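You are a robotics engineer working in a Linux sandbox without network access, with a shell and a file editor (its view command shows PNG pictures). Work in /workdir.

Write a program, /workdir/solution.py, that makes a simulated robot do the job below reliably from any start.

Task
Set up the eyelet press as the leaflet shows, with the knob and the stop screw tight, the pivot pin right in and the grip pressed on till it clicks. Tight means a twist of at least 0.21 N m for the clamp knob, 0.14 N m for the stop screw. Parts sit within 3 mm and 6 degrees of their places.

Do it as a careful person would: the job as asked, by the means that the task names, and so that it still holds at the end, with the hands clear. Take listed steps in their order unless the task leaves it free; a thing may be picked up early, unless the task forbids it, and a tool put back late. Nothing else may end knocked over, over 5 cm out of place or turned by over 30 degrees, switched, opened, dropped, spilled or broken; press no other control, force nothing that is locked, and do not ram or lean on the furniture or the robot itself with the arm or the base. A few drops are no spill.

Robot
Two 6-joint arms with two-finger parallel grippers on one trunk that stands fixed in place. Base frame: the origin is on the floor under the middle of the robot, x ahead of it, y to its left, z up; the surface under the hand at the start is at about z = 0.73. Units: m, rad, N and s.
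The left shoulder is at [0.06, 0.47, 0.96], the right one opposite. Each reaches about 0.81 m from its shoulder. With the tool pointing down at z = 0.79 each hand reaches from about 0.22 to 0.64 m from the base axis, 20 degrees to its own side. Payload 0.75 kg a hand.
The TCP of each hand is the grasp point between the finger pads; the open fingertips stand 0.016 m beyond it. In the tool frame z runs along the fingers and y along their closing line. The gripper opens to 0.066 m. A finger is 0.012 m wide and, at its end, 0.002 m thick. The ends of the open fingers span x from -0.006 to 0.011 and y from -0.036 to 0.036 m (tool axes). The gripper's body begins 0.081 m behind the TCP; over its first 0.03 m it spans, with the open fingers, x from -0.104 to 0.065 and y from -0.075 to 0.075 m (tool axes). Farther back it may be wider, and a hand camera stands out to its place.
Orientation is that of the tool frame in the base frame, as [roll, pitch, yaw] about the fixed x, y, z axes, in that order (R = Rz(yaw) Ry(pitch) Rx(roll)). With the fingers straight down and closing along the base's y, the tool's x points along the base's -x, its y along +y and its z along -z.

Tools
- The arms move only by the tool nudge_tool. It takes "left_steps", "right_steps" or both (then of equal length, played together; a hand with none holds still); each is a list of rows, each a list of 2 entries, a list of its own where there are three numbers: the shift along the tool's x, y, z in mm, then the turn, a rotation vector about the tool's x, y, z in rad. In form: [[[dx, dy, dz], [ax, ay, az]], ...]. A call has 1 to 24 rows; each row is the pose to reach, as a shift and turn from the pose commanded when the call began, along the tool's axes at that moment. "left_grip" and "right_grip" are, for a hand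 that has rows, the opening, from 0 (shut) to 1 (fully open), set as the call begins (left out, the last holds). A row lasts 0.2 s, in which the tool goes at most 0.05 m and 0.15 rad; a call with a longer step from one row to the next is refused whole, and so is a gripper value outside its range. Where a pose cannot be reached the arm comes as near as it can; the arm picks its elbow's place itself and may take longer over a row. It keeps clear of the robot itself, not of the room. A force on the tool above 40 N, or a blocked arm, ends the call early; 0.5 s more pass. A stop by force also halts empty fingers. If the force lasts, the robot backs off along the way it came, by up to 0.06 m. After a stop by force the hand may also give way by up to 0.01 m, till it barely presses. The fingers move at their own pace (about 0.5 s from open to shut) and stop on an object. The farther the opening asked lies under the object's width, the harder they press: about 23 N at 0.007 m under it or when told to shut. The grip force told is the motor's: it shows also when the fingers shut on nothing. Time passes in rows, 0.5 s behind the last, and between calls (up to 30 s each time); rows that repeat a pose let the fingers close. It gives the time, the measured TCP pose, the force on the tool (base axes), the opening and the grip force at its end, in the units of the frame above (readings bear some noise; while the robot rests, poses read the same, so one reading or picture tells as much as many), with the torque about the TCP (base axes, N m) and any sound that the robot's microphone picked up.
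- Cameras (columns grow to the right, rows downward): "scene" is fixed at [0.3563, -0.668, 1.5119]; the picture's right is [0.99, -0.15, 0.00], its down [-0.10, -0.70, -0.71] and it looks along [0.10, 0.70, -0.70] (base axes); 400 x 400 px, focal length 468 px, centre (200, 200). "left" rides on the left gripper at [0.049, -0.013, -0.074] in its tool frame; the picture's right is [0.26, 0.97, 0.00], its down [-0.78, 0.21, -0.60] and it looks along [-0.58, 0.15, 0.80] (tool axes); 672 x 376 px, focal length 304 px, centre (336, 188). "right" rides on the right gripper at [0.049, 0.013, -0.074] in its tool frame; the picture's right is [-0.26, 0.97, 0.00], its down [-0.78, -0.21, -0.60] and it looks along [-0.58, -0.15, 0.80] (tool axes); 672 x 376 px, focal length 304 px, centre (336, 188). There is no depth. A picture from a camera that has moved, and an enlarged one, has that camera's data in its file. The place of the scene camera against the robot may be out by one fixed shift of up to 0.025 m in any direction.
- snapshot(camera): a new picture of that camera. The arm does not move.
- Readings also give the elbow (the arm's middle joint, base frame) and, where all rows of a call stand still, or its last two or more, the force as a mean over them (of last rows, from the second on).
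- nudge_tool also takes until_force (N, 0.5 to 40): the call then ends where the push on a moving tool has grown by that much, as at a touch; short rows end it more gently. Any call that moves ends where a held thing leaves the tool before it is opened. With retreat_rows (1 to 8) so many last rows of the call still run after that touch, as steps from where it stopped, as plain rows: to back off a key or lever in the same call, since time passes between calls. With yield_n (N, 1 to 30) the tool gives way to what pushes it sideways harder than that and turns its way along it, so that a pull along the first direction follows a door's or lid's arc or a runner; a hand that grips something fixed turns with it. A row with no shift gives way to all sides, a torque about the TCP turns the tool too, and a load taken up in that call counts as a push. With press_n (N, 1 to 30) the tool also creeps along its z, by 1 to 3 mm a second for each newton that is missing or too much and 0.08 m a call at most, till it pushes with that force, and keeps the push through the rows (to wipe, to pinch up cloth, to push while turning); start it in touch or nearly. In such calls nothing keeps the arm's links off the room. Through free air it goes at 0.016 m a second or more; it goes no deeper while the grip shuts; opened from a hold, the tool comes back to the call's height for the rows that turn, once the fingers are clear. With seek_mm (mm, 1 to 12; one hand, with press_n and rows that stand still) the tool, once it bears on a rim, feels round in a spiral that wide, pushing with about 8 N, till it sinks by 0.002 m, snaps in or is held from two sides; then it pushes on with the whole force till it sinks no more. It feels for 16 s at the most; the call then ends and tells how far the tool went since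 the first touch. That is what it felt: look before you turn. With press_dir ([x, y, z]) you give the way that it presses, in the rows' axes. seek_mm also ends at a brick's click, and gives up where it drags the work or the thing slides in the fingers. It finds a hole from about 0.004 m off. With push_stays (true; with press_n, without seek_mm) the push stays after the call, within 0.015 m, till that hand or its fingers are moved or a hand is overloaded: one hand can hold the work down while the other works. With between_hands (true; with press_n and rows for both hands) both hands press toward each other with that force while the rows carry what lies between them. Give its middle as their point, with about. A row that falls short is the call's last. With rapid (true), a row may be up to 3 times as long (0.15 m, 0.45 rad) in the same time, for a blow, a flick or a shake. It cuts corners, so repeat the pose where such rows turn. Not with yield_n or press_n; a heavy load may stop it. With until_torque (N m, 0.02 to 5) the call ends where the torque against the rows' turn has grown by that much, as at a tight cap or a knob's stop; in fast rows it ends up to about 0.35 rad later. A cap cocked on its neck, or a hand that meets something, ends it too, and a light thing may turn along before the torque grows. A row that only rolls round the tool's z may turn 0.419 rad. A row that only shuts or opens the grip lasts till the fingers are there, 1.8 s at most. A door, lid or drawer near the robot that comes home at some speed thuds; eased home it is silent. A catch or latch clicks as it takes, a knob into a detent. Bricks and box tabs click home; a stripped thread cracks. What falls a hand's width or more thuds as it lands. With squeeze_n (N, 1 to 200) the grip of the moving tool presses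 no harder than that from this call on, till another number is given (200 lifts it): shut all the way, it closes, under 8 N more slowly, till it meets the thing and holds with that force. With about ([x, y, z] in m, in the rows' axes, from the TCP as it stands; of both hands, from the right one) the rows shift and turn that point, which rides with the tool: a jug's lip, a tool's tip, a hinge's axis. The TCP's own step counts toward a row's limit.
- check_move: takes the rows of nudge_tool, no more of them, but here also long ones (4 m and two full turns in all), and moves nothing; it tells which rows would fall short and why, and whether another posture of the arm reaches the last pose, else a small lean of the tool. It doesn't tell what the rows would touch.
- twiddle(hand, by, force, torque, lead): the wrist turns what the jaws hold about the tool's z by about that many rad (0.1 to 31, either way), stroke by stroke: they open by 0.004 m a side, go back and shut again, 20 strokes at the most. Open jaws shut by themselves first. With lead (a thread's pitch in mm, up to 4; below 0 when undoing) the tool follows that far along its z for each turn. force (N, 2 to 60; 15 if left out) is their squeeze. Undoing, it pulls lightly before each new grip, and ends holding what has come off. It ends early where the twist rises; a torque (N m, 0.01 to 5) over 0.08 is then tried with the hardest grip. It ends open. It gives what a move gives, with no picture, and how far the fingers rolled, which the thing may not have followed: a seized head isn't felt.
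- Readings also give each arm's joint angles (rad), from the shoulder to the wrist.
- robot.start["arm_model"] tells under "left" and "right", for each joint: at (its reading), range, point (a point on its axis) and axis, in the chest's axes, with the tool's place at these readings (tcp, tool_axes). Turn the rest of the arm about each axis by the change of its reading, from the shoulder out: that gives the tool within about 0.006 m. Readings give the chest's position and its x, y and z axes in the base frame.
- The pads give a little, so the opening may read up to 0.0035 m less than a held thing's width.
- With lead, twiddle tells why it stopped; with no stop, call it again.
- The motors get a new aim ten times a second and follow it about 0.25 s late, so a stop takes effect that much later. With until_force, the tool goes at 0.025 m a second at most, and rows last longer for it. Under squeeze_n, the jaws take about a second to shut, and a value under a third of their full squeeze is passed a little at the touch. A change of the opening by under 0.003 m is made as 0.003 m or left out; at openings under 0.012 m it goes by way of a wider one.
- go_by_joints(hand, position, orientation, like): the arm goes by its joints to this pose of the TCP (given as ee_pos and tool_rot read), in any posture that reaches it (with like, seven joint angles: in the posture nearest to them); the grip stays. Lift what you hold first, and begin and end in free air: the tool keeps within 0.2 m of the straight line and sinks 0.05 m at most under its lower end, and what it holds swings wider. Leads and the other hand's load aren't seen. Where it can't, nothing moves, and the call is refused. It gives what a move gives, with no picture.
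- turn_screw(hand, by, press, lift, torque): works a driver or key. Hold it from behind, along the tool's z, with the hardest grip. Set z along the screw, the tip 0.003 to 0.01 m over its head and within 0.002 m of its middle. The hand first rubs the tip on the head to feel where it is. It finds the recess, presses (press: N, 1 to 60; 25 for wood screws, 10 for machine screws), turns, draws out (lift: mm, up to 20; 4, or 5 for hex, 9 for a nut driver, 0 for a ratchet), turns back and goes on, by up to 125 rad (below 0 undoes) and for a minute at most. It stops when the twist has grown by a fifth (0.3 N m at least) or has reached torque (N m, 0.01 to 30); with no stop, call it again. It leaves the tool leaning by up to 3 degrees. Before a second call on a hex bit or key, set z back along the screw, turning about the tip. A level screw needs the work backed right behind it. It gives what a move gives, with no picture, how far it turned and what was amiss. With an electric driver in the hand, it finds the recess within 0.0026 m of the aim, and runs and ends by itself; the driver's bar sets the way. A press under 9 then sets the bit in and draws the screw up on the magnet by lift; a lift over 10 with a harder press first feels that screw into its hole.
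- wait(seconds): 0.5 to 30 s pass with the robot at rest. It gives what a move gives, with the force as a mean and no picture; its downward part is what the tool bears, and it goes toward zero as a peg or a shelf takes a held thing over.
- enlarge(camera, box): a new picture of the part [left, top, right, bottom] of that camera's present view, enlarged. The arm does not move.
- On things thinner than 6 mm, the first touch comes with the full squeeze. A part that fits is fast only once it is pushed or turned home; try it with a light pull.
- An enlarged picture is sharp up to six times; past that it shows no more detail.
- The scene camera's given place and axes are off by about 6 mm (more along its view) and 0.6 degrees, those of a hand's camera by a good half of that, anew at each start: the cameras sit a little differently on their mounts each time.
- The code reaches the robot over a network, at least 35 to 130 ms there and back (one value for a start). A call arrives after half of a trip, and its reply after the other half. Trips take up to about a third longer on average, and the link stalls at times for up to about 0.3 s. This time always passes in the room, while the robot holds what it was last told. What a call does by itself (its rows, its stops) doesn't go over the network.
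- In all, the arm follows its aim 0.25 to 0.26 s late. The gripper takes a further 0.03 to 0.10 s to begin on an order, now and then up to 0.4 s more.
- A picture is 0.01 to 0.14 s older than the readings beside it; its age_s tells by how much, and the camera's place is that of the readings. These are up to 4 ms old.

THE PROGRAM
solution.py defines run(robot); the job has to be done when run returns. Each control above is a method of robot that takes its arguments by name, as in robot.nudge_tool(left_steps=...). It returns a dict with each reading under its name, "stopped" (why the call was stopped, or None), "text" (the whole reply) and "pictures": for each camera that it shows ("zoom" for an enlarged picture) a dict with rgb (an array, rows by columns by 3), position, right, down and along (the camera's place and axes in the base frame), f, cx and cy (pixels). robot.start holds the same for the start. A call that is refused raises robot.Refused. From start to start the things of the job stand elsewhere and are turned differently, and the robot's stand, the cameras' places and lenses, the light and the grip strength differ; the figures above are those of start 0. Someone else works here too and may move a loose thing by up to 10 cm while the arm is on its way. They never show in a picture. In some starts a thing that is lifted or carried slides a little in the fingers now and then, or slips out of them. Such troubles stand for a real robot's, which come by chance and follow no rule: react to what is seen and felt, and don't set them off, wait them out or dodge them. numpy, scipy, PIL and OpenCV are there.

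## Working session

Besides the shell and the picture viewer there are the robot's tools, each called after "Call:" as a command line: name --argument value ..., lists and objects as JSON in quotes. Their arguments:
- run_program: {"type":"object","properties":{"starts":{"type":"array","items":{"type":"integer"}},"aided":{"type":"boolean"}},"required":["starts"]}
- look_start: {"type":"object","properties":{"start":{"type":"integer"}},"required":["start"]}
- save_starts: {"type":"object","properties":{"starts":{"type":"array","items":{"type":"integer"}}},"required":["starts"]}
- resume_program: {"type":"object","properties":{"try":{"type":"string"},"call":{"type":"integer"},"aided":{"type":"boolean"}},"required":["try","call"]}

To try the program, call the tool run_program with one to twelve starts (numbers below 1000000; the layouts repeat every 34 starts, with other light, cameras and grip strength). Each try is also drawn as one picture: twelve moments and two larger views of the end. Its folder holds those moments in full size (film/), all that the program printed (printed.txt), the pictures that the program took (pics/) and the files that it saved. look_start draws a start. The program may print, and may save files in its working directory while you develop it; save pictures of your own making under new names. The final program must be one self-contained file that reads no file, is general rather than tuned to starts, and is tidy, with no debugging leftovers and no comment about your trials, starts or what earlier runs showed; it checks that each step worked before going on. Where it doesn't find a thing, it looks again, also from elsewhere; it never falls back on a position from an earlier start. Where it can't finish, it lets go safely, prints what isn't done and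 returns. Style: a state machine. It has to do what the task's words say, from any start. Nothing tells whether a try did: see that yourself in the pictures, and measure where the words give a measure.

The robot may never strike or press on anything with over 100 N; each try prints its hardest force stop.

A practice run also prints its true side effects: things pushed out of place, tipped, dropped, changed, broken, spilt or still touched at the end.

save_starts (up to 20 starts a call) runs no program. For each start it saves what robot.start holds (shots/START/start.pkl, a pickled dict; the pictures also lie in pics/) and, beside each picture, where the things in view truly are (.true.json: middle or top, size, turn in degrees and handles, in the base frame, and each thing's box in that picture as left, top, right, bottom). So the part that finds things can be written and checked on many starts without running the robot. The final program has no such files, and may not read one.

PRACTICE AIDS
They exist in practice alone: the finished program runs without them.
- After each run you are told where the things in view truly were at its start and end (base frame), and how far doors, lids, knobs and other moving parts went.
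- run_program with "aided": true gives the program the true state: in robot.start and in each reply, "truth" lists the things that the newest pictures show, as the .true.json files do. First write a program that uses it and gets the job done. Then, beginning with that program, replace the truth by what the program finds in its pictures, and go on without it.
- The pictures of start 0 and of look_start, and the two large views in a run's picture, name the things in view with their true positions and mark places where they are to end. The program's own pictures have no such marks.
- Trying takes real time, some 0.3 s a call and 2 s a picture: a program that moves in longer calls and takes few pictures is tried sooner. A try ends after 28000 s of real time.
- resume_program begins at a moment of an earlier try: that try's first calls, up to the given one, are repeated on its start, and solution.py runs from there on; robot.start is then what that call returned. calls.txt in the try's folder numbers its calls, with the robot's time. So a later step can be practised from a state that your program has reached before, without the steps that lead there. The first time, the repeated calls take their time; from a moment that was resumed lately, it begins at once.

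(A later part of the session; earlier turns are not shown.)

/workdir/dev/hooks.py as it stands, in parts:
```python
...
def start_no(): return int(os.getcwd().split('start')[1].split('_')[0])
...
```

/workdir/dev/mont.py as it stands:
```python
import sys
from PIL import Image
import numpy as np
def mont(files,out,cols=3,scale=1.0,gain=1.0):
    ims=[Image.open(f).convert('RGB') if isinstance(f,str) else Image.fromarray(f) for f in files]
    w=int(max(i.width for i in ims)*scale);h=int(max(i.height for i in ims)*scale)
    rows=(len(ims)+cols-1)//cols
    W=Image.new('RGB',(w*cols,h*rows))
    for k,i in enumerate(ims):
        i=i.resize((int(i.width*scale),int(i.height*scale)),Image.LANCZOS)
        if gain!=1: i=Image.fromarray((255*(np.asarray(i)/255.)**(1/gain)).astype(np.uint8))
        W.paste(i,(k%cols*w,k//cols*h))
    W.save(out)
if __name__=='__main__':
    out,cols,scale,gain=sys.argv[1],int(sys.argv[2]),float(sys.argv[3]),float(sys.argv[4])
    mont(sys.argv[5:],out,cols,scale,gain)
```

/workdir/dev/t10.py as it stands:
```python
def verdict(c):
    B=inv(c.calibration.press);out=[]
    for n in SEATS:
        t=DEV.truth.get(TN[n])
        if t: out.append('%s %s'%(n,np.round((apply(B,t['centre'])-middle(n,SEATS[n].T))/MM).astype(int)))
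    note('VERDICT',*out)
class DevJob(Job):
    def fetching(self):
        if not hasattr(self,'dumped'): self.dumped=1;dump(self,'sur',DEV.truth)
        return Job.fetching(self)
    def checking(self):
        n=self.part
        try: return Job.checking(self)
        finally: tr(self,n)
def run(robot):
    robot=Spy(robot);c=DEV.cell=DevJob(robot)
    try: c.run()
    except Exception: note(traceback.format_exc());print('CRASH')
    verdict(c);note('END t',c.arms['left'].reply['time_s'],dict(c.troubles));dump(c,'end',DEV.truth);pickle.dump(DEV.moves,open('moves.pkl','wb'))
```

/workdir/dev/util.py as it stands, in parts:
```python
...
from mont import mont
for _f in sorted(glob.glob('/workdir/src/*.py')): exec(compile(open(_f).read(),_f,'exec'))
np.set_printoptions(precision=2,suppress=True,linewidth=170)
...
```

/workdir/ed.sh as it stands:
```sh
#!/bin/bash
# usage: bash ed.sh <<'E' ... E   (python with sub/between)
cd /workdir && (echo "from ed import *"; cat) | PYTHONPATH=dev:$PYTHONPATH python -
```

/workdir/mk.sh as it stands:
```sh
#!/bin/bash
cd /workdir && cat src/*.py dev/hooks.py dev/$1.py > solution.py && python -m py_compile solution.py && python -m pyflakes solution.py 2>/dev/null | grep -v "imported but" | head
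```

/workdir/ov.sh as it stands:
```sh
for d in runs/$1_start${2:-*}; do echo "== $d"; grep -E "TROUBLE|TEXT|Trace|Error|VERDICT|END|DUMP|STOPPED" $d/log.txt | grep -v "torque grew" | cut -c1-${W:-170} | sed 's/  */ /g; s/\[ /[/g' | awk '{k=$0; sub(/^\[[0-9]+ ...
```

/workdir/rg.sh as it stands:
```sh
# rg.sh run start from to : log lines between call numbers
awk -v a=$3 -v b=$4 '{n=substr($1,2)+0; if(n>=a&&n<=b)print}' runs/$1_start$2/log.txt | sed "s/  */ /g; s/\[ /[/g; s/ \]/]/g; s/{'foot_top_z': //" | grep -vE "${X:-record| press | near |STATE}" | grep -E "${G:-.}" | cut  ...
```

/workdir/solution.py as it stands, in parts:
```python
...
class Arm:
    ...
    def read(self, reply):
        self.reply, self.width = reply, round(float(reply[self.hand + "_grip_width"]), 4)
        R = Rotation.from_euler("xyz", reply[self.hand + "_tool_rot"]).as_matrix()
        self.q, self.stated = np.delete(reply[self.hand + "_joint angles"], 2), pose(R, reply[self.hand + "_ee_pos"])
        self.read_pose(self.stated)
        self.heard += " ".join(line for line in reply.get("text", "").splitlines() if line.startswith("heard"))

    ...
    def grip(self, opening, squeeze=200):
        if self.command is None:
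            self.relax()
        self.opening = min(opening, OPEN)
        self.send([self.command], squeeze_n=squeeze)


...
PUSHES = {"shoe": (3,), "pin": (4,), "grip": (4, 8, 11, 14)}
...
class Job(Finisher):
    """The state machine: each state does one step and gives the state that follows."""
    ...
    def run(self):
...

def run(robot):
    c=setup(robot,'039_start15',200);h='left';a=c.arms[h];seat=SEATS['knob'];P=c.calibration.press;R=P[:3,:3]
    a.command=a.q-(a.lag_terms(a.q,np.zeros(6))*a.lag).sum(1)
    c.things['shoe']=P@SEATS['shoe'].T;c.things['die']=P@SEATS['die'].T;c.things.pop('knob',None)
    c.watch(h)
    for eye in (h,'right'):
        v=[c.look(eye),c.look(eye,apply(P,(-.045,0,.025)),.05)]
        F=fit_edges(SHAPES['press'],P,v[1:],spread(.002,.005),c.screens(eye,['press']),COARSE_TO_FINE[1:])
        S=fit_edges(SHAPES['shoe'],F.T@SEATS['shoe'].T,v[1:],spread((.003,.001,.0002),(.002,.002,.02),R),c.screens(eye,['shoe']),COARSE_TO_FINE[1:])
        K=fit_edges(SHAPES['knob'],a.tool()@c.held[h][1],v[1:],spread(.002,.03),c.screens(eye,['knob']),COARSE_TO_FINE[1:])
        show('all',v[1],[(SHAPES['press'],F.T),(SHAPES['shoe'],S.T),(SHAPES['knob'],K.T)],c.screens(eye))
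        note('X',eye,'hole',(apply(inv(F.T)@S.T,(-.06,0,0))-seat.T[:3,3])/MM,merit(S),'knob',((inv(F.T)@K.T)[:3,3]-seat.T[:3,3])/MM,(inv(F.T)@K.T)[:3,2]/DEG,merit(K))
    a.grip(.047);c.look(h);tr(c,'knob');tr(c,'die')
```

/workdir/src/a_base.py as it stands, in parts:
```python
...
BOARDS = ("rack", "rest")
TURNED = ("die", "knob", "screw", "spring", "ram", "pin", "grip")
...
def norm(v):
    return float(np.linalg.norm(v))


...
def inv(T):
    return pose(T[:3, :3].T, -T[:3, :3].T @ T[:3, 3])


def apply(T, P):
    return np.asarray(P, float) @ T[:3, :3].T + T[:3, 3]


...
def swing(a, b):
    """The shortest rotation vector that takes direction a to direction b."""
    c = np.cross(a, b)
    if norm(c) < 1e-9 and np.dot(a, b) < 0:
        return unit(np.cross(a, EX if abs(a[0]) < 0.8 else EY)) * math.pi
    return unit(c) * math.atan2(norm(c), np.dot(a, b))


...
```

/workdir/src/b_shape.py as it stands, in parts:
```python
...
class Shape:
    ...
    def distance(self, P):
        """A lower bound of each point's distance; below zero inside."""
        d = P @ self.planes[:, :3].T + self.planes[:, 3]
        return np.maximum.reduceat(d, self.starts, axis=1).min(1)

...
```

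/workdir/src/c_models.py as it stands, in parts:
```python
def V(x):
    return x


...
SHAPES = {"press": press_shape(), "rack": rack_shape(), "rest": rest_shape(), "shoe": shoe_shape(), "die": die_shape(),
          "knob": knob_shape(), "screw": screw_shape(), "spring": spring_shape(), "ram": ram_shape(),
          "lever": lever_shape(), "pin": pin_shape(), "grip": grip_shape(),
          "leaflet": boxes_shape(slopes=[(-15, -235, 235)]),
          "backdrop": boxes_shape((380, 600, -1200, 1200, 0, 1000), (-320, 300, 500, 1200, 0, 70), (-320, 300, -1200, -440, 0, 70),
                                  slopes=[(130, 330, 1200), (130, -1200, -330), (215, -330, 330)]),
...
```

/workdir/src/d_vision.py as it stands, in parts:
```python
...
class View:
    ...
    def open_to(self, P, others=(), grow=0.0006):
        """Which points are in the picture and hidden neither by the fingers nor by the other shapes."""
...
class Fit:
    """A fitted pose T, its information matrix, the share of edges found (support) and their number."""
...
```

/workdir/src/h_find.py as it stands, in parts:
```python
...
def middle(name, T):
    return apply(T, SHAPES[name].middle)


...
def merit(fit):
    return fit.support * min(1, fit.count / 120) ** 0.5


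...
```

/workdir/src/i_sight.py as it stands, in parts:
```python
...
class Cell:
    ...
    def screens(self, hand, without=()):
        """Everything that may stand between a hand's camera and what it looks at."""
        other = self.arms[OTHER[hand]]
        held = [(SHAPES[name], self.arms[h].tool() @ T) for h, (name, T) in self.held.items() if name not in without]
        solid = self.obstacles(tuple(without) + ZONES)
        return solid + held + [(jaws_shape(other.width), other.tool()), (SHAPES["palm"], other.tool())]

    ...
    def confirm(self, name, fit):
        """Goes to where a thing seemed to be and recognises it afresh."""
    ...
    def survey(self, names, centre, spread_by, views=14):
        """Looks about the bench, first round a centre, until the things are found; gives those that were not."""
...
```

View /workdir/pics/m1.png

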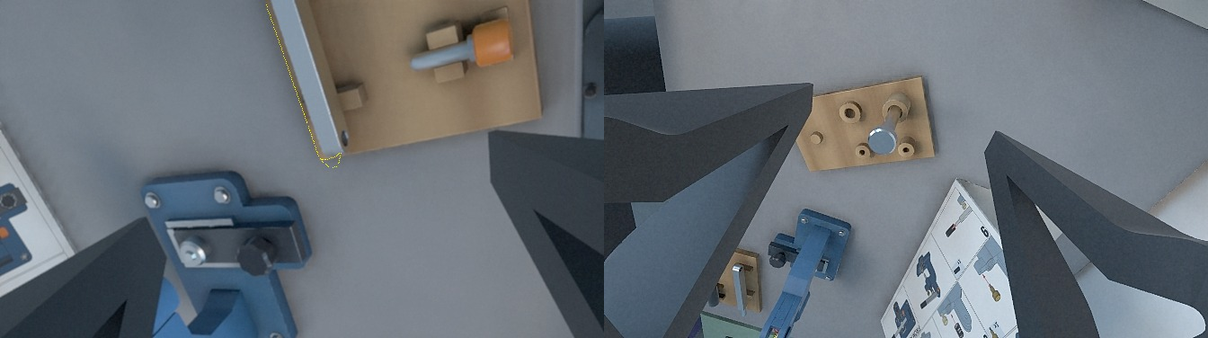

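```bash
cd /workdir && grep -n "def open_to" -A12 src/d_vision.py; grep -n "class Fit" -A8 src/d_vision.py; bash ed.sh <<'E'
sub('i_','''            if credit > 0.54 and view.open_to(apply(fit.T, SHAPES[name].P[::20])).mean() > 0.75:
''','''            outline, before = apply(fit.T, SHAPES[name].P[::20]), self.screens(hand, BOARDS) * (name not in BOARDS)
            if credit > 0.54 and view.open_to(outline).mean() > 0.75 and view.open_to(outline, before).mean() > 0.6:
''')
sub('k_','''        del self.things[name], self.way_out[hand]
''','''        self.taken_from[name] = self.things.pop(name)
        del self.way_out[hand]
''')
sub('k_','''        self.brush = collections.Counter()
''','''        self.brush, self.taken_from = collections.Counter(), {}
''')
sub('n_','''        self.survey(names, centre, spread_by)
''','''        if name in self.taken_from:
            self.confirm(name, Fit(self.taken_from[name]))
        self.survey(names, centre, spread_by)
''')
sub('n_','''"""Looks for what is missing; a part that got lost and is not on the bench may have dropped into its seat."""''','''"""Looks for what is missing; a part that got lost may also have dropped back to where it was, or into its seat."""''')
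sub('k_','''        self.last_seen[name] = middle(name, self.things.pop(name))
''','''        self.taken_from.setdefault(name, self.things[name])
        self.last_seen[name] = middle(name, self.things.pop(name))
''')
E
bash rg.sh 039 16 858 868; bash rg.sh 039 18 304 316
```

```text
64:    def open_to(self, P, others=(), grow=0.0006):
65-        """Which points are in the picture and hidden neither by the fingers nor by the other shapes."""
66-        free = self.inside(self.project(P)[0])
67-        for shape, T in [(s, self.T @ C) for s, C in self.screens] + list(others):
68-            back = inv(T)
69-            Q, eye = apply(back, P), apply(back, self.T[:3, 3])
70-            near = free & (np.linalg.norm(np.cross(unit(Q - eye), shape.middle - eye), axis=1) < shape.radius + grow)
71-            if near.any():
72-                free[near] = ~shape.hides(Q[near], eye, grow)
73-        return free
74-
75-    def samples(self, shape, T, others=(), most=700):
76-        """Indices of edge samples of a shape that show in this view, spread evenly in the picture."""
182:class Fit:
183-    """A fitted pose T, its information matrix, the share of edges found (support) and their number."""
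184-
185-    def __init__(self, T, info=None, support=0.0, count=0, matches=()):
186-        self.T, self.support, self.count, self.matches = T, support, count, matches
187-        self.info = np.zeros((6, 6)) if info is None else info
188-
189-    def doubt(self, point, turn):
190-        """Covariance of a point of the thing, if its turn was known beforehand to within so much."""
[858] inspect die 0.892 299 [0.07 0.2 0.03] [-0.02 0.29 -0.02] 20.5
[858] PLAN die r c7.9+0.0 t50
[863] inspect die 0.363 35 [0.16 -0.75 -2.15] [1.31 -24.06 1.43] 20.5
[865] STOPPED nudge_tool stopped in row 17 (right hand): the force on the tool passed its limit at 54 N (the readings are from after the stop); the co
[866] TROUBLE the right arm was stopped: stopped in row 17 (right hand): the force on the tool passed its limit at 54 N (the readings are from after t
[307] stroke 0.142 26 26 26.5 0.38 0.37 [5.8, -12.0, -6.6]
[310] STOPPED nudge_tool stopped in row 20 (left hand): the force on the tool passed its limit at 40 N (the readings are from after the stop); the com
[311] stroke 0 16 26 24.6 0.254 0.31 [4.6, -9.4, 0.0]
[313] STOPPED nudge_tool stopped in row 17 (left hand): the force on the tool passed its limit at 40 N (the readings are from after the stop); the com
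[314] stroke 0 13 26 24.2 0.442 0.54 [6.1, -14.4, -1.1]
```

```bash
cd /workdir && bash ed.sh <<'E'
sub('i_','''        if merit(fit) > 0.35:
            self.held[hand], self.certainty[name] = (name, now), fit.info
        return merit(fit) > 0.35''','''        seen = merit(fit) > 0.35 + min(0.6 * norm(swing(held[:3, 2], now[:3, 2])), 0.15)
        if seen:
            self.held[hand], self.certainty[name] = (name, now), fit.info
        return seen''')
E
python -c "import pyflakes" ; sed -n 1,30p src/a_base.py; grep -n "def V" -B3 -A6 src/*.py; grep -nE "(note|show)\(" src/*.py | grep -vE "^[^:]*:[0-9]+: *(note|show)\(.*\)$"; awk 'length>140' src/*.py | grep -vE "^ *(note|show)\(" | wc -l
```

```text
import collections
import contextlib
import copy
import itertools
import math
from functools import lru_cache

import cv2
import numpy as np
from scipy.optimize import least_squares
from scipy.spatial import ConvexHull
from scipy.spatial.distance import cdist
from scipy.spatial.transform import Rotation

DEG = math.pi / 180
MM = 0.001
EX, EY, EZ = np.eye(3)
HANDS = ("left", "right")
OTHER = {"left": "right", "right": "left"}
BOARDS = ("rack", "rest")
TURNED = ("die", "knob", "screw", "spring", "ram", "pin", "grip")


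# ---------------------------------------------------------------- geometry

def unit(v):
    v = np.asarray(v, float)
    return v / (np.linalg.norm(v, axis=-1, keepdims=True) + 1e-12)


src/c_models.py-1-
src/c_models.py-2-
src/c_models.py:3:def V(x):
src/c_models.py-4-    return x
src/c_models.py-5-
src/c_models.py-6-
src/c_models.py-7-def press_shape():
src/c_models.py-8-    """Origin on the bench under the ram; x is the way the shoe slides in, y points to the column."""
src/c_models.py-9-    s = Shape(1.5)
1Traceback (most recent call last):
  File "<string>", line 1, in <module>
    import pyflakes
ModuleNotFoundError: No module named 'pyflakes'
```

```bash
cd /workdir && cat > dev/strip.py <<'E'
"""Builds the final solution.py from src/ and lints it."""
import ast,builtins,glob,re,sys,collections
s=''.join(open(f).read() for f in sorted(glob.glob('/workdir/src/*.py')))
s=s.replace('def V(x):\n    return x\n\n\n','')
s=re.sub(r'(?<![\w.])V\((-?[\d.]+)\)',lambda m:m.group(1),s)
s=re.sub(r'^ *(note|show)\(.*\)\n','',s,flags=re.M)
s=open('/workdir/dev/head.txt').read()+s+'\n\ndef run(robot):\n    Job(robot).run()\n'
out=sys.argv[1] if len(sys.argv)>1 else '/workdir/solution.py'
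open(out,'w').write(s)
t=ast.parse(s)
top={n.id for b in t.body if not isinstance(b,(ast.FunctionDef,ast.ClassDef)) for n in ast.walk(b) if isinstance(n,ast.Name) and isinstance(n.ctx,ast.Store)}
top|={b.name for b in t.body if isinstance(b,(ast.FunctionDef,ast.ClassDef))}
top|={(a.asname or a.name) for b in t.body if isinstance(b,(ast.Import,ast.ImportFrom)) for a in b.names}
loads={n.id for n in ast.walk(t) if isinstance(n,ast.Name) and isinstance(n.ctx,ast.Load)}
attrs={n.attr for n in ast.walk(t) if isinstance(n,ast.Attribute) and isinstance(n.ctx,ast.Load)}
print('unused top:',sorted(top-loads-{'run'}))
fns=[b for b in t.body if isinstance(b,ast.FunctionDef)]+[m for b in t.body if isinstance(b,ast.ClassDef) for m in b.body if isinstance(m,ast.FunctionDef)]
print('unused methods:',[m.name for b in t.body if isinstance(b,ast.ClassDef) for m in b.body if isinstance(m,ast.FunctionDef) and m.name not in attrs and m.name[0]!='_'])
print('unused attrs:',sorted({n.attr for n in ast.walk(t) if isinstance(n,ast.Attribute) and isinstance(n.ctx,ast.Store)}-attrs))
for f in fns:
    st={n.id for n in ast.walk(f) if isinstance(n,ast.Name) and isinstance(n.ctx,ast.Store)}|{n.arg for n in ast.walk(f) if isinstance(n,ast.arg)}|{n.name for n in ast.walk(f) if isinstance(n,(ast.FunctionDef,ast.ExceptHandler)) and n is not f and n.name}
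    ld={n.id for n in ast.walk(f) if isinstance(n,ast.Name) and isinstance(n.ctx,ast.Load)}
    if st-ld-{'_','self'}: print('unused in',f.name,st-ld-{'_','self'})
    if ld-st-top-set(dir(builtins)): print('UNDEFINED in',f.name,ld-st-top-set(dir(builtins)))
print(s.count('\n'),'lines; long:',[i+1 for i,l in enumerate(s.split('\n')) if len(l)>140])
E
cat > dev/head.txt <<'E'
"""Sets up the eyelet press in the leaflet's order: shoe, die, clamp knob, stop screw, spring, ram, lever with pin, grip.

Shapes of the parts are fitted to the edges in the hand cameras' pictures, and the press serves to calibrate both arms.
Grasps and ways are planned round what has been seen. The state machine, Job, is at the end of the file.
"""
E
python dev/strip.py /tmp/final.py; sed -n 1,8p src/c_models.py; tail -5 src/b_shape.py
```

```text
unused top: ['least_squares']
unused methods: []
unused attrs: ['matches']
unused in follow {'k'}
unused in run {'trouble'}
unused in recovering {'G'}
2779 lines; long: [1816]


def V(x):
    return x


def press_shape():
    """Origin on the bench under the ram; x is the way the shoe slides in, y points to the column."""
        """The samples that would show as an edge from the eye, and which of them lie on an outline."""
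        v = eye - self.P
        a, b = (v * self.A).sum(1) > 0, (v * self.B).sum(1) > 0
        index = np.flatnonzero(np.where(self.sharp, a | b, a != b))
        return index, (a != b)[index]
```

```bash
cd /workdir && grep -n "matches" src/*.py dev/ba.py | cut -c1-140; sed -n 1816p /tmp/final.py; bash ed.sh <<'E'
sub('a_','from scipy.optimize import least_squares\n','')
sub('g_','for k, q in enumerate(np.linspace(last, posture, n + 1)[1:]):','for q in np.linspace(last, posture, n + 1)[1:]:')
sub('n_','for hand, (name, G) in list(self.held.items()):','for hand, (name, _) in list(self.held.items()):')
sub('j_','''            if (name in TURNED or abs(lean) <= 70) and (SHAPES[name].distance(apply(inv(G), balls[:, :3])) > balls[:, 3] - 0.0025 * (balls[:, 3] > 0.0025)).all():
''','''            gaps = SHAPES[name].distance(apply(inv(G), balls[:, :3])) - balls[:, 3] + 0.0025 * (balls[:, 3] > 0.0025)
            if (name in TURNED or abs(lean) <= 70) and gaps.min() > 0:
''')
E
cat >> dev/t10.py <<'E'
if start_no() in (2,15,16): PUSHES['grip']=(2,)
E
./mk.sh t10
```

```text
src/d_vision.py:185:    def __init__(self, T, info=None, support=0.0, count=0, matches=()):
src/d_vision.py:186:        self.T, self.support, self.count, self.matches = T, support, count, matches
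src/d_vision.py:210:            H, b, agree, matches = np.zeros((6, 6)), np.zeros(6), 0.0, []
src/d_vision.py:223:                matches.append((view, index, off, weight, J))
src/d_vision.py:227:        result = Fit(T, H * trust, agree / count, count, matches)
dev/ba.py:31:            for view,i,off,wt,J in f.matches:
            if (name in TURNED or abs(lean) <= 70) and (SHAPES[name].distance(apply(inv(G), balls[:, :3])) > balls[:, 3] - 0.0025 * (balls[:, 3] > 0.0025)).all():
```

Call:
run_program --starts '[2,5,6,7,8,13,15,16]' --aided true

```text
start 2: the program ran to its end; ended at 2628 s after 1026 calls; force stops 0; side effects: none; picture: runs/043_start2/film.png
truly, at the start (base frame, m): die shoe middle [0.395, 0.303, 0.735], turned 63.0 degrees; eyelet die middle [0.383, -0.019, 0.742], turned -58.0 degrees; return spring middle [0.363, 0.175, 0.743], turned -22.0 degrees; press ram middle [0.552, 0.246, 0.797], turned -79.0 degrees; press lever middle [0.532, -0.195, 0.762], turned 171.0 degrees; pivot pin middle [0.441, -0.177, 0.755], turned -64.0 degrees; clamp knob middle [0.624, 0.227, 0.744], turned 103.0 degrees; stop screw middle [0.509, 0.218, 0.753], turned -23.0 degrees; lever grip middle [0.49, -0.27, 0.759], turned -65.0 degrees; tooling rack middle [0.496, 0.207, 0.752], turned -79.0 degrees; lever rest middle [0.497, -0.216, 0.742], turned -64.0 degrees; rewind button middle [0.425, 0.488, 0.747], turned -79.0 degrees
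truly, at the end (base frame, m): die shoe middle [0.552, -0.042, 0.749], turned -78.0 degrees; eyelet die middle [0.585, -0.036, 0.756], turned 0.0 degrees; return spring middle [0.586, -0.035, 0.863], turned -17.0 degrees; press ram middle [0.585, -0.036, 0.831], turned -70.0 degrees; press lever middle [0.59, -0.075, 0.894], turned 99.0 degrees; pivot pin middle [0.568, 0.006, 0.894], turned -79.0 degrees; clamp knob middle [0.526, -0.047, 0.755], turned 162.0 degrees; stop screw middle [0.592, -0.073, 0.858], turned -101.0 degrees; lever grip middle [0.605, -0.162, 0.893], turned 11.0 degrees; rewind button middle [0.425, 0.488, 0.747], turned -79.0 degrees; spring drum middle [0.472, 0.552, 0.746], turned -79.0 degrees; small parts board middle [0.45, 0.519, 0.741], turned -79.0 degrees; brake ring middle [0.482, 0.5, 0.751], turned -79.0 degrees; lower tape shell middle [0.337, 0.775, 0.74], turned -99.0 degrees
The press is set up.

start 5: the program ran to its end; ended at 2808 s after 1068 calls; force stops 0; side effects: none; picture: runs/043_start5/film.png
truly, at the start (base frame, m): die shoe middle [0.321, 0.023, 0.735], turned 86.0 degrees; eyelet die middle [0.242, 0.147, 0.742], turned 111.0 degrees; return spring middle [0.531, 0.28, 0.743], turned 86.0 degrees; press ram middle [0.379, 0.294, 0.797], turned -56.0 degrees; press lever middle [0.517, -0.09, 0.762], turned -153.0 degrees; pivot pin middle [0.433, -0.129, 0.755], turned -28.0 degrees; clamp knob middle [0.444, 0.174, 0.744], turned 97.0 degrees; stop screw middle [0.311, 0.239, 0.753], turned -109.0 degrees; lever grip middle [0.527, -0.175, 0.759], turned -28.0 degrees; tooling rack middle [0.344, 0.236, 0.752], turned -56.0 degrees; lever rest middle [0.502, -0.128, 0.742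], turned -28.0 degrees; brake ring middle [0.242, 0.484, 0.751], turned -57.0 degrees; small parts board middle [0.205, 0.489, 0.741], turned -57.0 degrees
truly, at the end (base frame, m): die shoe middle [0.509, 0.007, 0.749], turned -57.0 degrees; eyelet die middle [0.537, 0.025, 0.756], turned 92.0 degrees; return spring middle [0.537, 0.025, 0.863], turned -5.0 degrees; press ram middle [0.537, 0.025, 0.831], turned -56.0 degrees; press lever middle [0.557, -0.009, 0.894], turned 119.0 degrees; pivot pin middle [0.505, 0.057, 0.894], turned -57.0 degrees; clamp knob middle [0.486, -0.008, 0.755], turned 142.0 degrees; stop screw middle [0.557, -0.007, 0.858], turned -102.0 degrees; lever grip middle [0.603, -0.085, 0.893], turned 33.0 degrees; sewing tape leaflet middle [0.325, 0.77, 0.863], turned -57.0 degrees; brake ring middle [0.242, 0.484, 0.751], turned -57.0 degrees; small parts board middle [0.205, 0.489, 0.741], turned -57.0 degrees
The press is set up.

start 6: the program ran to its end; ended at 2485 s after 921 calls; force stops 0; side effects: none; picture: runs/043_start6/film.png
truly, at the start (base frame, m): die shoe middle [0.403, -0.024, 0.735], turned 147.0 degrees; eyelet die middle [0.435, -0.024, 0.742], turned -4.0 degrees; return spring middle [0.39, 0.187, 0.755], turned -123.0 degrees; press ram middle [0.479, 0.265, 0.797], turned -82.0 degrees; press lever middle [0.578, -0.32, 0.762], turned 125.0 degrees; pivot pin middle [0.528, -0.242, 0.755], turned -110.0 degrees; clamp knob middle [0.631, 0.183, 0.744], turned -84.0 degrees; stop screw middle [0.579, 0.05, 0.741], turned 91.0 degrees; lever grip middle [0.495, -0.342, 0.759], turned -111.0 degrees; tooling rack middle [0.422, 0.229, 0.752], turned -82.0 degrees; lever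 rest middle [0.539, -0.31, 0.742], turned -110.0 degrees
truly, at the end (base frame, m): die shoe middle [0.485, -0.075, 0.749], turned -94.0 degrees; eyelet die middle [0.518, -0.077, 0.756], turned -9.0 degrees; return spring middle [0.519, -0.077, 0.863], turned -149.0 degrees; press ram middle [0.518, -0.077, 0.831], turned -96.0 degrees; press lever middle [0.515, -0.117, 0.894], turned 88.0 degrees; pivot pin middle [0.512, -0.033, 0.894], turned -94.0 degrees; clamp knob middle [0.458, -0.073, 0.755], turned 120.0 degrees; stop screw middle [0.515, -0.115, 0.858], turned -85.0 degrees; lever grip middle [0.509, -0.205, 0.893], turned -1.0 degrees; board cover middle [0.433, -0.653, 0.743], turned -4.0 degrees
The press is set up.

start 7: the program ran to its end; ended at 2533 s after 934 calls; force stops 2, the hardest at 40 N; side effects: none; picture: runs/043_start7/film.png
truly, at the start (base frame, m): die shoe middle [0.576, -0.252, 0.735], turned 41.0 degrees; eyelet die middle [0.306, -0.028, 0.742], turned 50.0 degrees; return spring middle [0.322, 0.165, 0.743], turned -26.0 degrees; press ram middle [0.522, 0.224, 0.797], turned -56.0 degrees; press lever middle [0.368, -0.291, 0.762], turned 153.0 degrees; pivot pin middle [0.288, -0.246, 0.755], turned -82.0 degrees; clamp knob middle [0.496, 0.022, 0.744], turned 151.0 degrees; stop screw middle [0.476, 0.22, 0.753], turned -14.0 degrees; lever grip middle [0.306, -0.35, 0.759], turned -82.0 degrees; tooling rack middle [0.487, 0.166, 0.752], turned -56.0 degrees; lever rest middle [0.329, -0.301, 0.742], turned -82.0 degrees
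truly, at the end (base frame, m): die shoe middle [0.456, -0.129, 0.749], turned -86.0 degrees; eyelet die middle [0.49, -0.126, 0.756], turned -60.0 degrees; return spring middle [0.49, -0.126, 0.863], turned -23.0 degrees; press ram middle [0.489, -0.127, 0.831], turned -19.0 degrees; press lever middle [0.368, -0.291, 0.762], turned 153.0 degrees; clamp knob middle [0.429, -0.13, 0.755], turned 128.0 degrees; stop screw middle [0.491, -0.165, 0.858], turned -72.0 degrees; lower tape shell middle [0.355, 0.711, 0.74], turned -107.0 degrees; small parts board middle [0.432, 0.441, 0.741], turned -87.0 degrees; brake ring middle [0.461, 0.418, 0.751], turned -87.0 degrees; tape spool middle [0.399, 0.793, 0.737], turned -72.0 degrees; board cover middle [0.478, -0.708, 0.743], turned 3.0 degrees; lever rest middle [0.329, -0.301, 0.742], turned -82.0 degrees
Not fitted, or not confirmed: ram, lever, pin, grip

start 8: the program ran to its end; ended at 2761 s after 972 calls; force stops 0; side effects: none; picture: runs/043_start8/film.png
truly, at the start (base frame, m): die shoe middle [0.341, -0.14, 0.735], turned 31.0 degrees; eyelet die middle [0.367, 0.142, 0.742], turned -7.0 degrees; return spring middle [0.271, 0.296, 0.743], turned -27.0 degrees; press ram middle [0.492, 0.338, 0.797], turned -90.0 degrees; press lever middle [0.62, -0.186, 0.762], turned 150.0 degrees; pivot pin middle [0.542, -0.138, 0.755], turned -85.0 degrees; clamp knob middle [0.466, 0.166, 0.744], turned 113.0 degrees; stop screw middle [0.417, 0.395, 0.746], turned 93.0 degrees; lever grip middle [0.555, -0.242, 0.759], turned -85.0 degrees; tooling rack middle [0.43, 0.31, 0.752], turned -90.0 degrees
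truly, at the end (base frame, m): die shoe middle [0.455, 0.017, 0.749], turned -82.0 degrees; eyelet die middle [0.488, 0.021, 0.756], turned -38.0 degrees; return spring middle [0.489, 0.022, 0.863], turned -22.0 degrees; press lever middle [0.62, -0.186, 0.762], turned 150.0 degrees; pivot pin middle [0.542, -0.138, 0.755], turned -85.0 degrees; clamp knob middle [0.429, 0.014, 0.755], turned 165.0 degrees; stop screw middle [0.493, -0.017, 0.858], turned 70.0 degrees; lever grip middle [0.555, -0.242, 0.759], turned -85.0 degrees; board cover middle [0.515, -0.56, 0.743], turned 7.0 degrees
Not fitted, or not confirmed: ram, lever, pin, grip

start 13: the program ran to its end; ended at 1925 s after 829 calls; force stops 0; side effects: none; picture: runs/043_start13/film.png
truly, at the start (base frame, m): die shoe middle [0.375, 0.177, 0.735], turned 56.0 degrees; eyelet die middle [0.334, 0.284, 0.742], turned -132.0 degrees; return spring middle [0.296, 0.148, 0.743], turned -63.0 degrees; press ram middle [0.486, 0.452, 0.797], turned -93.0 degrees; press lever middle [0.474, -0.103, 0.762], turned 150.0 degrees; pivot pin middle [0.396, -0.053, 0.755], turned -85.0 degrees; clamp knob middle [0.476, 0.268, 0.744], turned 6.0 degrees; stop screw middle [0.442, 0.31, 0.741], turned 103.0 degrees; lever grip middle [0.409, -0.158, 0.759], turned -85.0 degrees; lever rest middle [0.435, -0.11, 0.742], turned -85.0 degrees; tooling rack middle [0.423, 0.428, 0.752], turned -93.0 degrees; eyelet press leaflet middle [0.68, 0.094, 0.863], turned -90.0 degrees
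truly, at the end (base frame, m): die shoe middle [0.459, 0.111, 0.749], turned -83.0 degrees; press ram middle [0.486, 0.452, 0.797], turned -93.0 degrees; press lever middle [0.474, -0.103, 0.762], turned 150.0 degrees; pivot pin middle [0.396, -0.053, 0.755], turned -85.0 degrees; clamp knob middle [0.432, 0.108, 0.755], turned -159.0 degrees; stop screw middle [0.442, 0.31, 0.741], turned 103.0 degrees; lever grip middle [0.409, -0.158, 0.759], turned -85.0 degrees; brake ring middle [0.438, 0.657, 0.751], turned -84.0 degrees; small parts board middle [0.407, 0.679, 0.741], turned -84.0 degrees; spring drum middle [0.432, 0.709, 0.746], turned -84.0 degrees; tooling rack middle [0.423, 0.428, 0.752], turned -93.0 degrees; board cover middle [0.507, -0.467, 0.743], turned 6.0 degrees
Not fitted, or not confirmed: die, screw, spring, ram, lever, pin, grip

start 15: the program ran to its end; ended at 1824 s after 636 calls; force stops 0; side effects: none; picture: runs/043_start15/film.png
truly, at the start (base frame, m): die shoe middle [0.499, 0.147, 0.735], turned -52.0 degrees; eyelet die middle [0.391, 0.29, 0.742], turned 137.0 degrees; return spring middle [0.363, 0.343, 0.743], turned 173.0 degrees; press ram middle [0.396, 0.483, 0.797], turned -88.0 degrees; press lever middle [0.371, -0.061, 0.762], turned 170.0 degrees; pivot pin middle [0.281, -0.042, 0.755], turned -65.0 degrees; clamp knob middle [0.437, 0.433, 0.744], turned 37.0 degrees; stop screw middle [0.308, 0.28, 0.741], turned -25.0 degrees; lever grip middle [0.329, -0.136, 0.759], turned -65.0 degrees; lever rest middle [0.337, -0.082, 0.742], turned -65.0 degrees; tooling rack middle [0.335, 0.452, 0.752], turned -88.0 degrees
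truly, at the end (base frame, m): die shoe middle [0.352, 0.154, 0.749], turned -78.0 degrees; eyelet die middle [0.384, 0.161, 0.756], turned -53.0 degrees; press ram middle [0.384, 0.161, 0.831], turned 172.0 degrees; press lever middle [0.393, 0.123, 0.894], turned 100.0 degrees; pivot pin middle [0.366, 0.202, 0.894], turned -77.0 degrees; clamp knob middle [0.326, 0.148, 0.755], turned -157.0 degrees; stop screw middle [0.393, 0.124, 0.858], turned -152.0 degrees; lever grip middle [0.412, 0.036, 0.892], turned 17.0 degrees; tooling rack middle [0.335, 0.452, 0.752], turned -88.0 degrees; board cover middle [0.469, -0.414, 0.743], turned 13.0 degrees
The press is set up.

start 16: the program ran to its end; ended at 2215 s after 888 calls; force stops 0; side effects: none; picture: runs/043_start16/film.png
truly, at the start (base frame, m): die shoe middle [0.262, 0.138, 0.735], turned -110.0 degrees; eyelet die middle [0.489, 0.12, 0.742], turned 151.0 degrees; return spring middle [0.279, 0.376, 0.74], turned 98.0 degrees; press ram middle [0.449, 0.462, 0.797], turned -81.0 degrees; press lever middle [0.509, -0.101, 0.762], turned 160.0 degrees; pivot pin middle [0.424, -0.067, 0.755], turned -75.0 degrees; clamp knob middle [0.484, 0.314, 0.744], turned 178.0 degrees; stop screw middle [0.366, 0.413, 0.753], turned -170.0 degrees; lever grip middle [0.454, -0.167, 0.759], turned -75.0 degrees; lever rest middle [0.472, -0.116, 0.742], turned -75.0 degrees
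truly, at the end (base frame, m): die shoe middle [0.371, 0.103, 0.749], turned -85.0 degrees; eyelet die middle [0.404, 0.107, 0.756], turned -70.0 degrees; return spring middle [0.404, 0.106, 0.863], turned 162.0 degrees; press ram middle [0.404, 0.106, 0.831], turned -164.0 degrees; press lever middle [0.41, 0.068, 0.894], turned 101.0 degrees; pivot pin middle [0.39, 0.149, 0.894], turned -84.0 degrees; stop screw middle [0.408, 0.069, 0.858], turned -151.0 degrees; lever grip middle [0.42, -0.02, 0.893], turned 9.0 degrees; board cover middle [0.422, -0.475, 0.743], turned 6.0 degrees; tooling rack middle [0.392, 0.424, 0.752], turned -80.0 degrees
The press is set up.
```

```bash
cd /workdir && W=105 bash ov.sh 043 | grep -vE "DUMP|VERDICT" | sed 's/STOPPED nudge_tool stopped in//'
```

```text
== runs/043_start13
[136]  row 18 (left hand): the held thing left the tool; the commanded pose 
[136] TEXT ['heard: thud']
[137] TROUBLE the left arm was stopped: stopped in row 18 (left hand): the held thing left the tool; the 
[186]  row 10 (left hand): the held thing left the tool; the commanded pose 
[187] TROUBLE the die has slipped out 
[239] TROUBLE the die is not made out in the fingers 
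[444] TROUBLE the die is not in its seat 
[534] TROUBLE the die was not found 
[552] TROUBLE the die is not in its seat 
[677] TROUBLE the die was not found 
[696] TROUBLE the die is not in its seat 
[828] TROUBLE the die was not found 
[829] END t 1913.6 {'shoe': 0.5, 'die': 16.5, 'knob': 0.25}
== runs/043_start15
[583] TEXT ['heard: snap']
[636] END t 1800.6 {'shoe': 0.25, 'die': 0.25, 'knob': 0.25, 'screw': 0.25, 'spring': 0.25, 'ram': 0.25, 
== runs/043_start16
[706] TROUBLE the grip does not go in 
[833] TEXT ['heard: snap']
[888] END t 2193.6 {'shoe': 0.5, 'die': 0.25, 'knob': 0.25, 'screw': 0.25, 'spring': 0.25, 'ram': 0.25, '
== runs/043_start2
[187] TROUBLE the die is not where it was 
[785] TROUBLE it found no way there; nothing moved Traceback (most recent call last):
[972] TEXT ['heard: snap']
[1026] END t 2607.4 {'shoe': 0.5, 'die': 1.5, 'knob': 0.5, 'screw': 0.5, 'spring': 0.25, 'ram': 0.5, 'lev
== runs/043_start5
[265] TROUBLE the die does not go in 
[857]  row 10 (right hand): the held thing left the tool; the commanded pose
[858] TROUBLE the pin has slipped out 
[1003] TEXT ['heard: snap']
[1068] END t 2786.0 {'shoe': 0.75, 'die': 1.5, 'knob': 0.25, 'screw': 0.5, 'spring': 0.5, 'ram': 0.5, 'le
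== runs/043_start6
[144] TROUBLE the die lies otherwise than was thought 
[185] TROUBLE the die is not made out in the fingers 
[319] TROUBLE the die does not go in 
[884] TEXT ['heard: snap']
[921] END t 2370.5 {'shoe': 0.5, 'die': 4.5, 'knob': 0.25, 'screw': 0.5, 'spring': 0.5, 'ram': 0.5, 'leve
== runs/043_start7
[589]  row 12 (right hand): the force on the tool passed its limit at 40 N (
[596]  row 10 (right hand): the force on the tool passed its limit at 40 N (
[597] TROUBLE the right arm was stopped: stopped in row 10 (right hand): the force on the tool passed its
[599]  row 5 (right hand): the held thing left the tool; the commanded pose 
[606] TROUBLE the ram has slipped out 
[631] TROUBLE the ram is not where it was 
[654] TROUBLE the ram lies otherwise than was thought 
[656] TROUBLE the ram is not where it was 
   (x8)
[934] END t 1705.5 {'shoe': 0.25, 'die': 0.25, 'knob': 0.5, 'screw': 0.5, 'spring': 0.25, 'ram': 15.0}
== runs/043_start8
[100]  row 7 (right hand): the held thing left the tool; the commanded pose 
[101] TROUBLE the shoe has slipped out 
[190] TROUBLE the die is not in its seat 
[239] TROUBLE there is no way to handle the die 
[775] TROUBLE there is no way to handle the ram 
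[781] TEXT ['heard: thud, thud']
[829] TROUBLE the ram was not found 
[844] TROUBLE the ram is not in its seat 
[896] TROUBLE the ram is not where it was 
   (x3)
[940] TROUBLE the ram lies otherwise than was thought 
[949] TROUBLE the fingers missed the ram 
[954] TROUBLE the ram lies otherwise than was thought 
[957] TROUBLE the ram is not where it was 
   (x2)
[972] END t 2728.2 {'shoe': 1.5, 'die': 2.75, 'knob': 0.5, 'screw': 0.5, 'spring': 0.5, 'ram': 15.25}
```

```bash
cd /workdir && G="PLAN|MOVED|TROUBLE|seated|centre|step|TRUE" W=110 bash rg.sh 043 13 318 446 | head -70
```

```text
[319] step 5.9 0 5.99 [-0.75 0.11 0.]
[326] seated shoe 0.81 491 [0.09 0.12 -0.39] [-0.14 0.11 0.] 0.76
[326] seated knob 0.803 499 [-0.09 0.09 6.32] [-0.07 0.04 0.] 0.883
[326] TRUE knob [-63.55 2.56 30.92] yaw -161.0 tilt 0 
[429] seated shoe 0.791 491 [-0.01 0.35 -0.21] [-0.18 0.13 0.] 0.787
[429] seated knob 0.746 428 [0.15 -0.03 0.27] [0.01 -0.09 0.] 0.894
[429] TRUE knob [-63.68 2.68 24.96] yaw -159.0 tilt 0 
[432] seated shoe 0.813 368 [-0.25 0.54 -0.03] [-0.33 0.17 0.] 0.774
[432] seated die 0.429 479 [-0.73 -0.79 6.07] [1.61 -4.08 0.02] 0.81
[438] seated shoe 0.857 297 [-1.14 -0.56 0.31] [0.26 -0.06 0.] 0.741
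[438] seated die 0.368 451 [-0.66 0.84 2.8] [-1.64 -0.88 -0.01] 0.745
[444] seated shoe 0.855 252 [-0.77 0.72 0.25] [-0.31 0.04 0.] 0.903
[444] seated die 0.416 476 [-0.94 -0.72 5.84] [1.66 -2.66 0.01] 0.846
[444] TRUE die [-6.13 4.4 31.99] yaw 159.0 tilt 18 
[444] TROUBLE the die is not in its seat 
```

```bash
cd /workdir && G="PLAN|MOVED|TROUBLE|seated die|centre|step|TRUE|drift" W=110 bash rg.sh 043 13 262 320 | head -50; ls runs/043_start13/dbg | grep -E "^0(432|444).*die"; rm -f pics/m*.png; python dev/mont.py pics/m1.png 2 0.9 1 $(ls runs/043_start13/dbg/* | grep -E "/0(432|444).*die")
```

```text
[266] PLAN die l c5.0+0.0 t55
[273] drift [0. -0.63 0.12] off [-1.22 3.75 0.]
[277] step 5.3 0 9.57 [0.41 -1. -0.]
[278] step 5.3 4 9.59 [0.74 -1.16 -0.]
[280] drift [-0.11 0.03 0.47] off [1.44 -4.06 0.]
[284] step 5.3 0 5.36 [-0.43 0.69 0.]
[285] step -1 0 1.05 [0.33 -0.46 -0.]
[292] seated die 0.768 398 [0.03 -0.3 0.66] [0.52 0.01 -0.] 0.89
[292] TRUE die [-3.25 2.84 25.87] yaw 100.0 tilt 0 
[292] PLAN knob l c6.6+1.4 t42 | l c0.4+1.4 t50
[301] PLAN knob l c0.4+0.0 t49
[308] drift [0.64 -0.3 0.4] off [-1.78 -0.41 0.]
[310] step 13.5 0 14 [-0.33 0.48 -0.]
[311] centre 0.795 [0.28 -0.29 0.] 14.4
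[312] step 8.35 0 9.01 [0.65 0.42 -0.]
[313] MOVED die by [-2.89 1.28 6.] tilt 0 19 since 312
[313] step 3.2 0 6.28 [-0.27 0.3 0.]
[316] step 4.3 0 5.9 [-0.29 0.44 0.]
[317] step 9.5 0 5.99 [-0.37 0.41 0.]
[319] step 5.9 0 5.99 [-0.75 0.11 0.]
0432_102_seated_die.jpg
0444_106_seated_die.jpg
```

View /workdir/pics/m1.png

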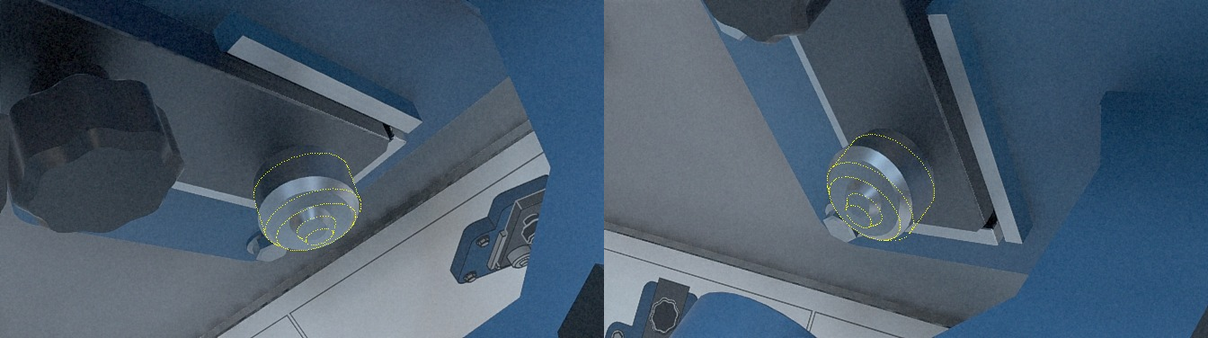

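```bash
cd /workdir && cat > dev/jolt.py <<'E'
import glob,re,sys
for d in sorted(sum([glob.glob('/workdir/runs/%s_start*'%r) for r in sys.argv[1:]],[])):
    L=open(d+'/log.txt').read().split('\n')
    k=[i for i,l in enumerate(L) if 'STATE inserting knob' in l]
    if not k: continue
    k=k[0];y0=[l for l in L[:k] if 'TRUE die' in l];y1=[l for l in L[k:] if 'TRUE die' in l]
    if not y0 or not y1: continue
    yaw=lambda l:float(l.split('yaw ')[1].split()[0])
    e=next(i for i in range(k+1,len(L)) if 'STATE' in L[i])
    st=[[float(x) for x in re.findall(r'-?\d+\.?\d*(?:e-?\d+)?',l.split('step')[1])] for l in L[k:e] if ' step ' in l]
    j=next((i for i,s in enumerate(st) if s[2]<7.6),len(st)-1)
    cen=[l.split('[')[2].split(']')[0].split()[:2] for l in L[k:e] if ' centre ' in l]
    sh=[l.split('[')[2].split(']')[0].split()[:2] for l in L[:k] if 'seated shoe' in l][-1];sh2=[l.split('[')[2].split(']')[0].split()[:2] for l in L[e:] if 'seated shoe' in l][0]
    print(d[-11:],L[k-1].split('PLAN knob')[-1].split()[::2],'dyaw %4d'%((yaw(y1[0])-yaw(y0[-1])+180)%360-180),'MOVED' if any('MOVED die' in l for l in L[k:e+9]) else '     ','pre',st[j-1][0],st[j-1][2:5],'post',st[j][0],st[j][2:5],'shoe',*cen[-1:],*sh,'>',*sh2)
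E
python dev/jolt.py 031 032 033 035 036 043 | tr -d "',"; echo drop; python dev/jolt.py 037 038 039 | tr -d "'," | cut -c1-38 | paste - - -
```

```text
033_start11 [l t50] dyaw    0       pre 8.35 [8.34 0.01 0.06] post 3.2 [5.83 -0.48 -0.38] shoe 0.13 -0.26 > 0.39 -0.29
/033_start8 [l t50] dyaw  -98       pre 13.5 [11.9 -0.22 0.12] post 8.35 [6.61 0.19 0.42] shoe 0.65 -0.12 > -0.1 -0.18
035_start17 [l t60] dyaw    0       pre 13.5 [13.2 0.36 0.73] post 8.35 [7.45 0.05 -0.19] shoe -0.12 0.35 > 0.18 0.17
/035_start2 [l t50] dyaw  107 MOVED pre 8.35 [8.46 -1.08 -0.74] post 3.2 [6.91 0.2 -0.33] shoe -0.15 0.34 > 0.06 -0.06
/035_start9 [l t50] dyaw -177 MOVED pre 3.2 [7.68 0.07 -0.39] post 4.3 [7.5 -0.48 -0.87] shoe -0.02 -0.2 > -0.57 -0.16
043_start13 [l t49] dyaw   59 MOVED pre 8.35 [9.01 0.65 0.42] post 3.2 [6.28 -0.27 0.3] shoe [0.28 -0.29] -0.28 0. > 0.09 0.12
043_start15 [l t50] dyaw    0       pre 8.35 [8.54 -0.01 -0.22] post 3.2 [7.13 -0.47 -0.6] shoe [0.42 0.04] -0.39 -0.23 > -0.15 -0.23
043_start16 [l t60] dyaw   -1       pre 8.35 [8.55 -0.06 -0.43] post 3.2 [6.89 -0.64 0.69] shoe [0.13 -0.41] -0.28 0.11 > 0.11 0.08
/043_start2 [l t50] dyaw    0       pre 8.35 [10.5 0.82 -0.81] post 3.2 [5.76 0.21 0.18] shoe [-0.36 0.25] -0.04 -0.04 > -0.51 -0.09
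/043_start5 [l t70] dyaw    0       pre 8.35 [9.77 -0.59 -0.3] post 3.2 [6.58 -0.92 -0.42] shoe [0.1 0.19] -0.2 -0.07 > -0.13 -0.43
/043_start6 [l t50] dyaw    0       pre 8.35 [10.5 0.48 -0.95] post 3.2 [5.95 -0.26 -0.94] shoe [0.21 0.48] -0.54 -0.35 > 0.15 -0.01
/043_start7 [l t49] dyaw    0       pre 8.35 [10.4 0.63 -0.9] post 3.2 [5.66 0.33 -0.01] shoe [0.06 -0.54] -0.56 -0.13 > 0.08 0.27
/043_start8 [l t50] dyaw    1       pre 8.35 [9.59 0.31 0.27] post 3.2 [5.96 -0.58 -0.5] shoe [0.3 0.01] 0.08 0.01 > -0.33 0.3
drop
/037_start2 [l t50] dyaw    0       pr	/037_start4 [l t50] dyaw    0       pr	/037_start8 [l t49] dyaw    0       pr
/038_start0 [l t80] dyaw   -6 MOVED pr	/038_start1 [l t60] dyaw   -1       pr	038_start10 [l t60] dyaw   -1       pr
/038_start2 [l t50] dyaw    1 MOVED pr	/038_start3 [l t50] dyaw   -1       pr	/038_start4 [l t40] dyaw    0       pr
039_start12 [l t50] dyaw    1       pr	039_start14 [l t40] dyaw    0       pr	039_start18 [l t50] dyaw    0       pr
039_start19 [r t50] dyaw   -1       pr	/039_start5 [l t80] dyaw  -54 MOVED pr	/039_start7 [l t49] dyaw    0       pr
```

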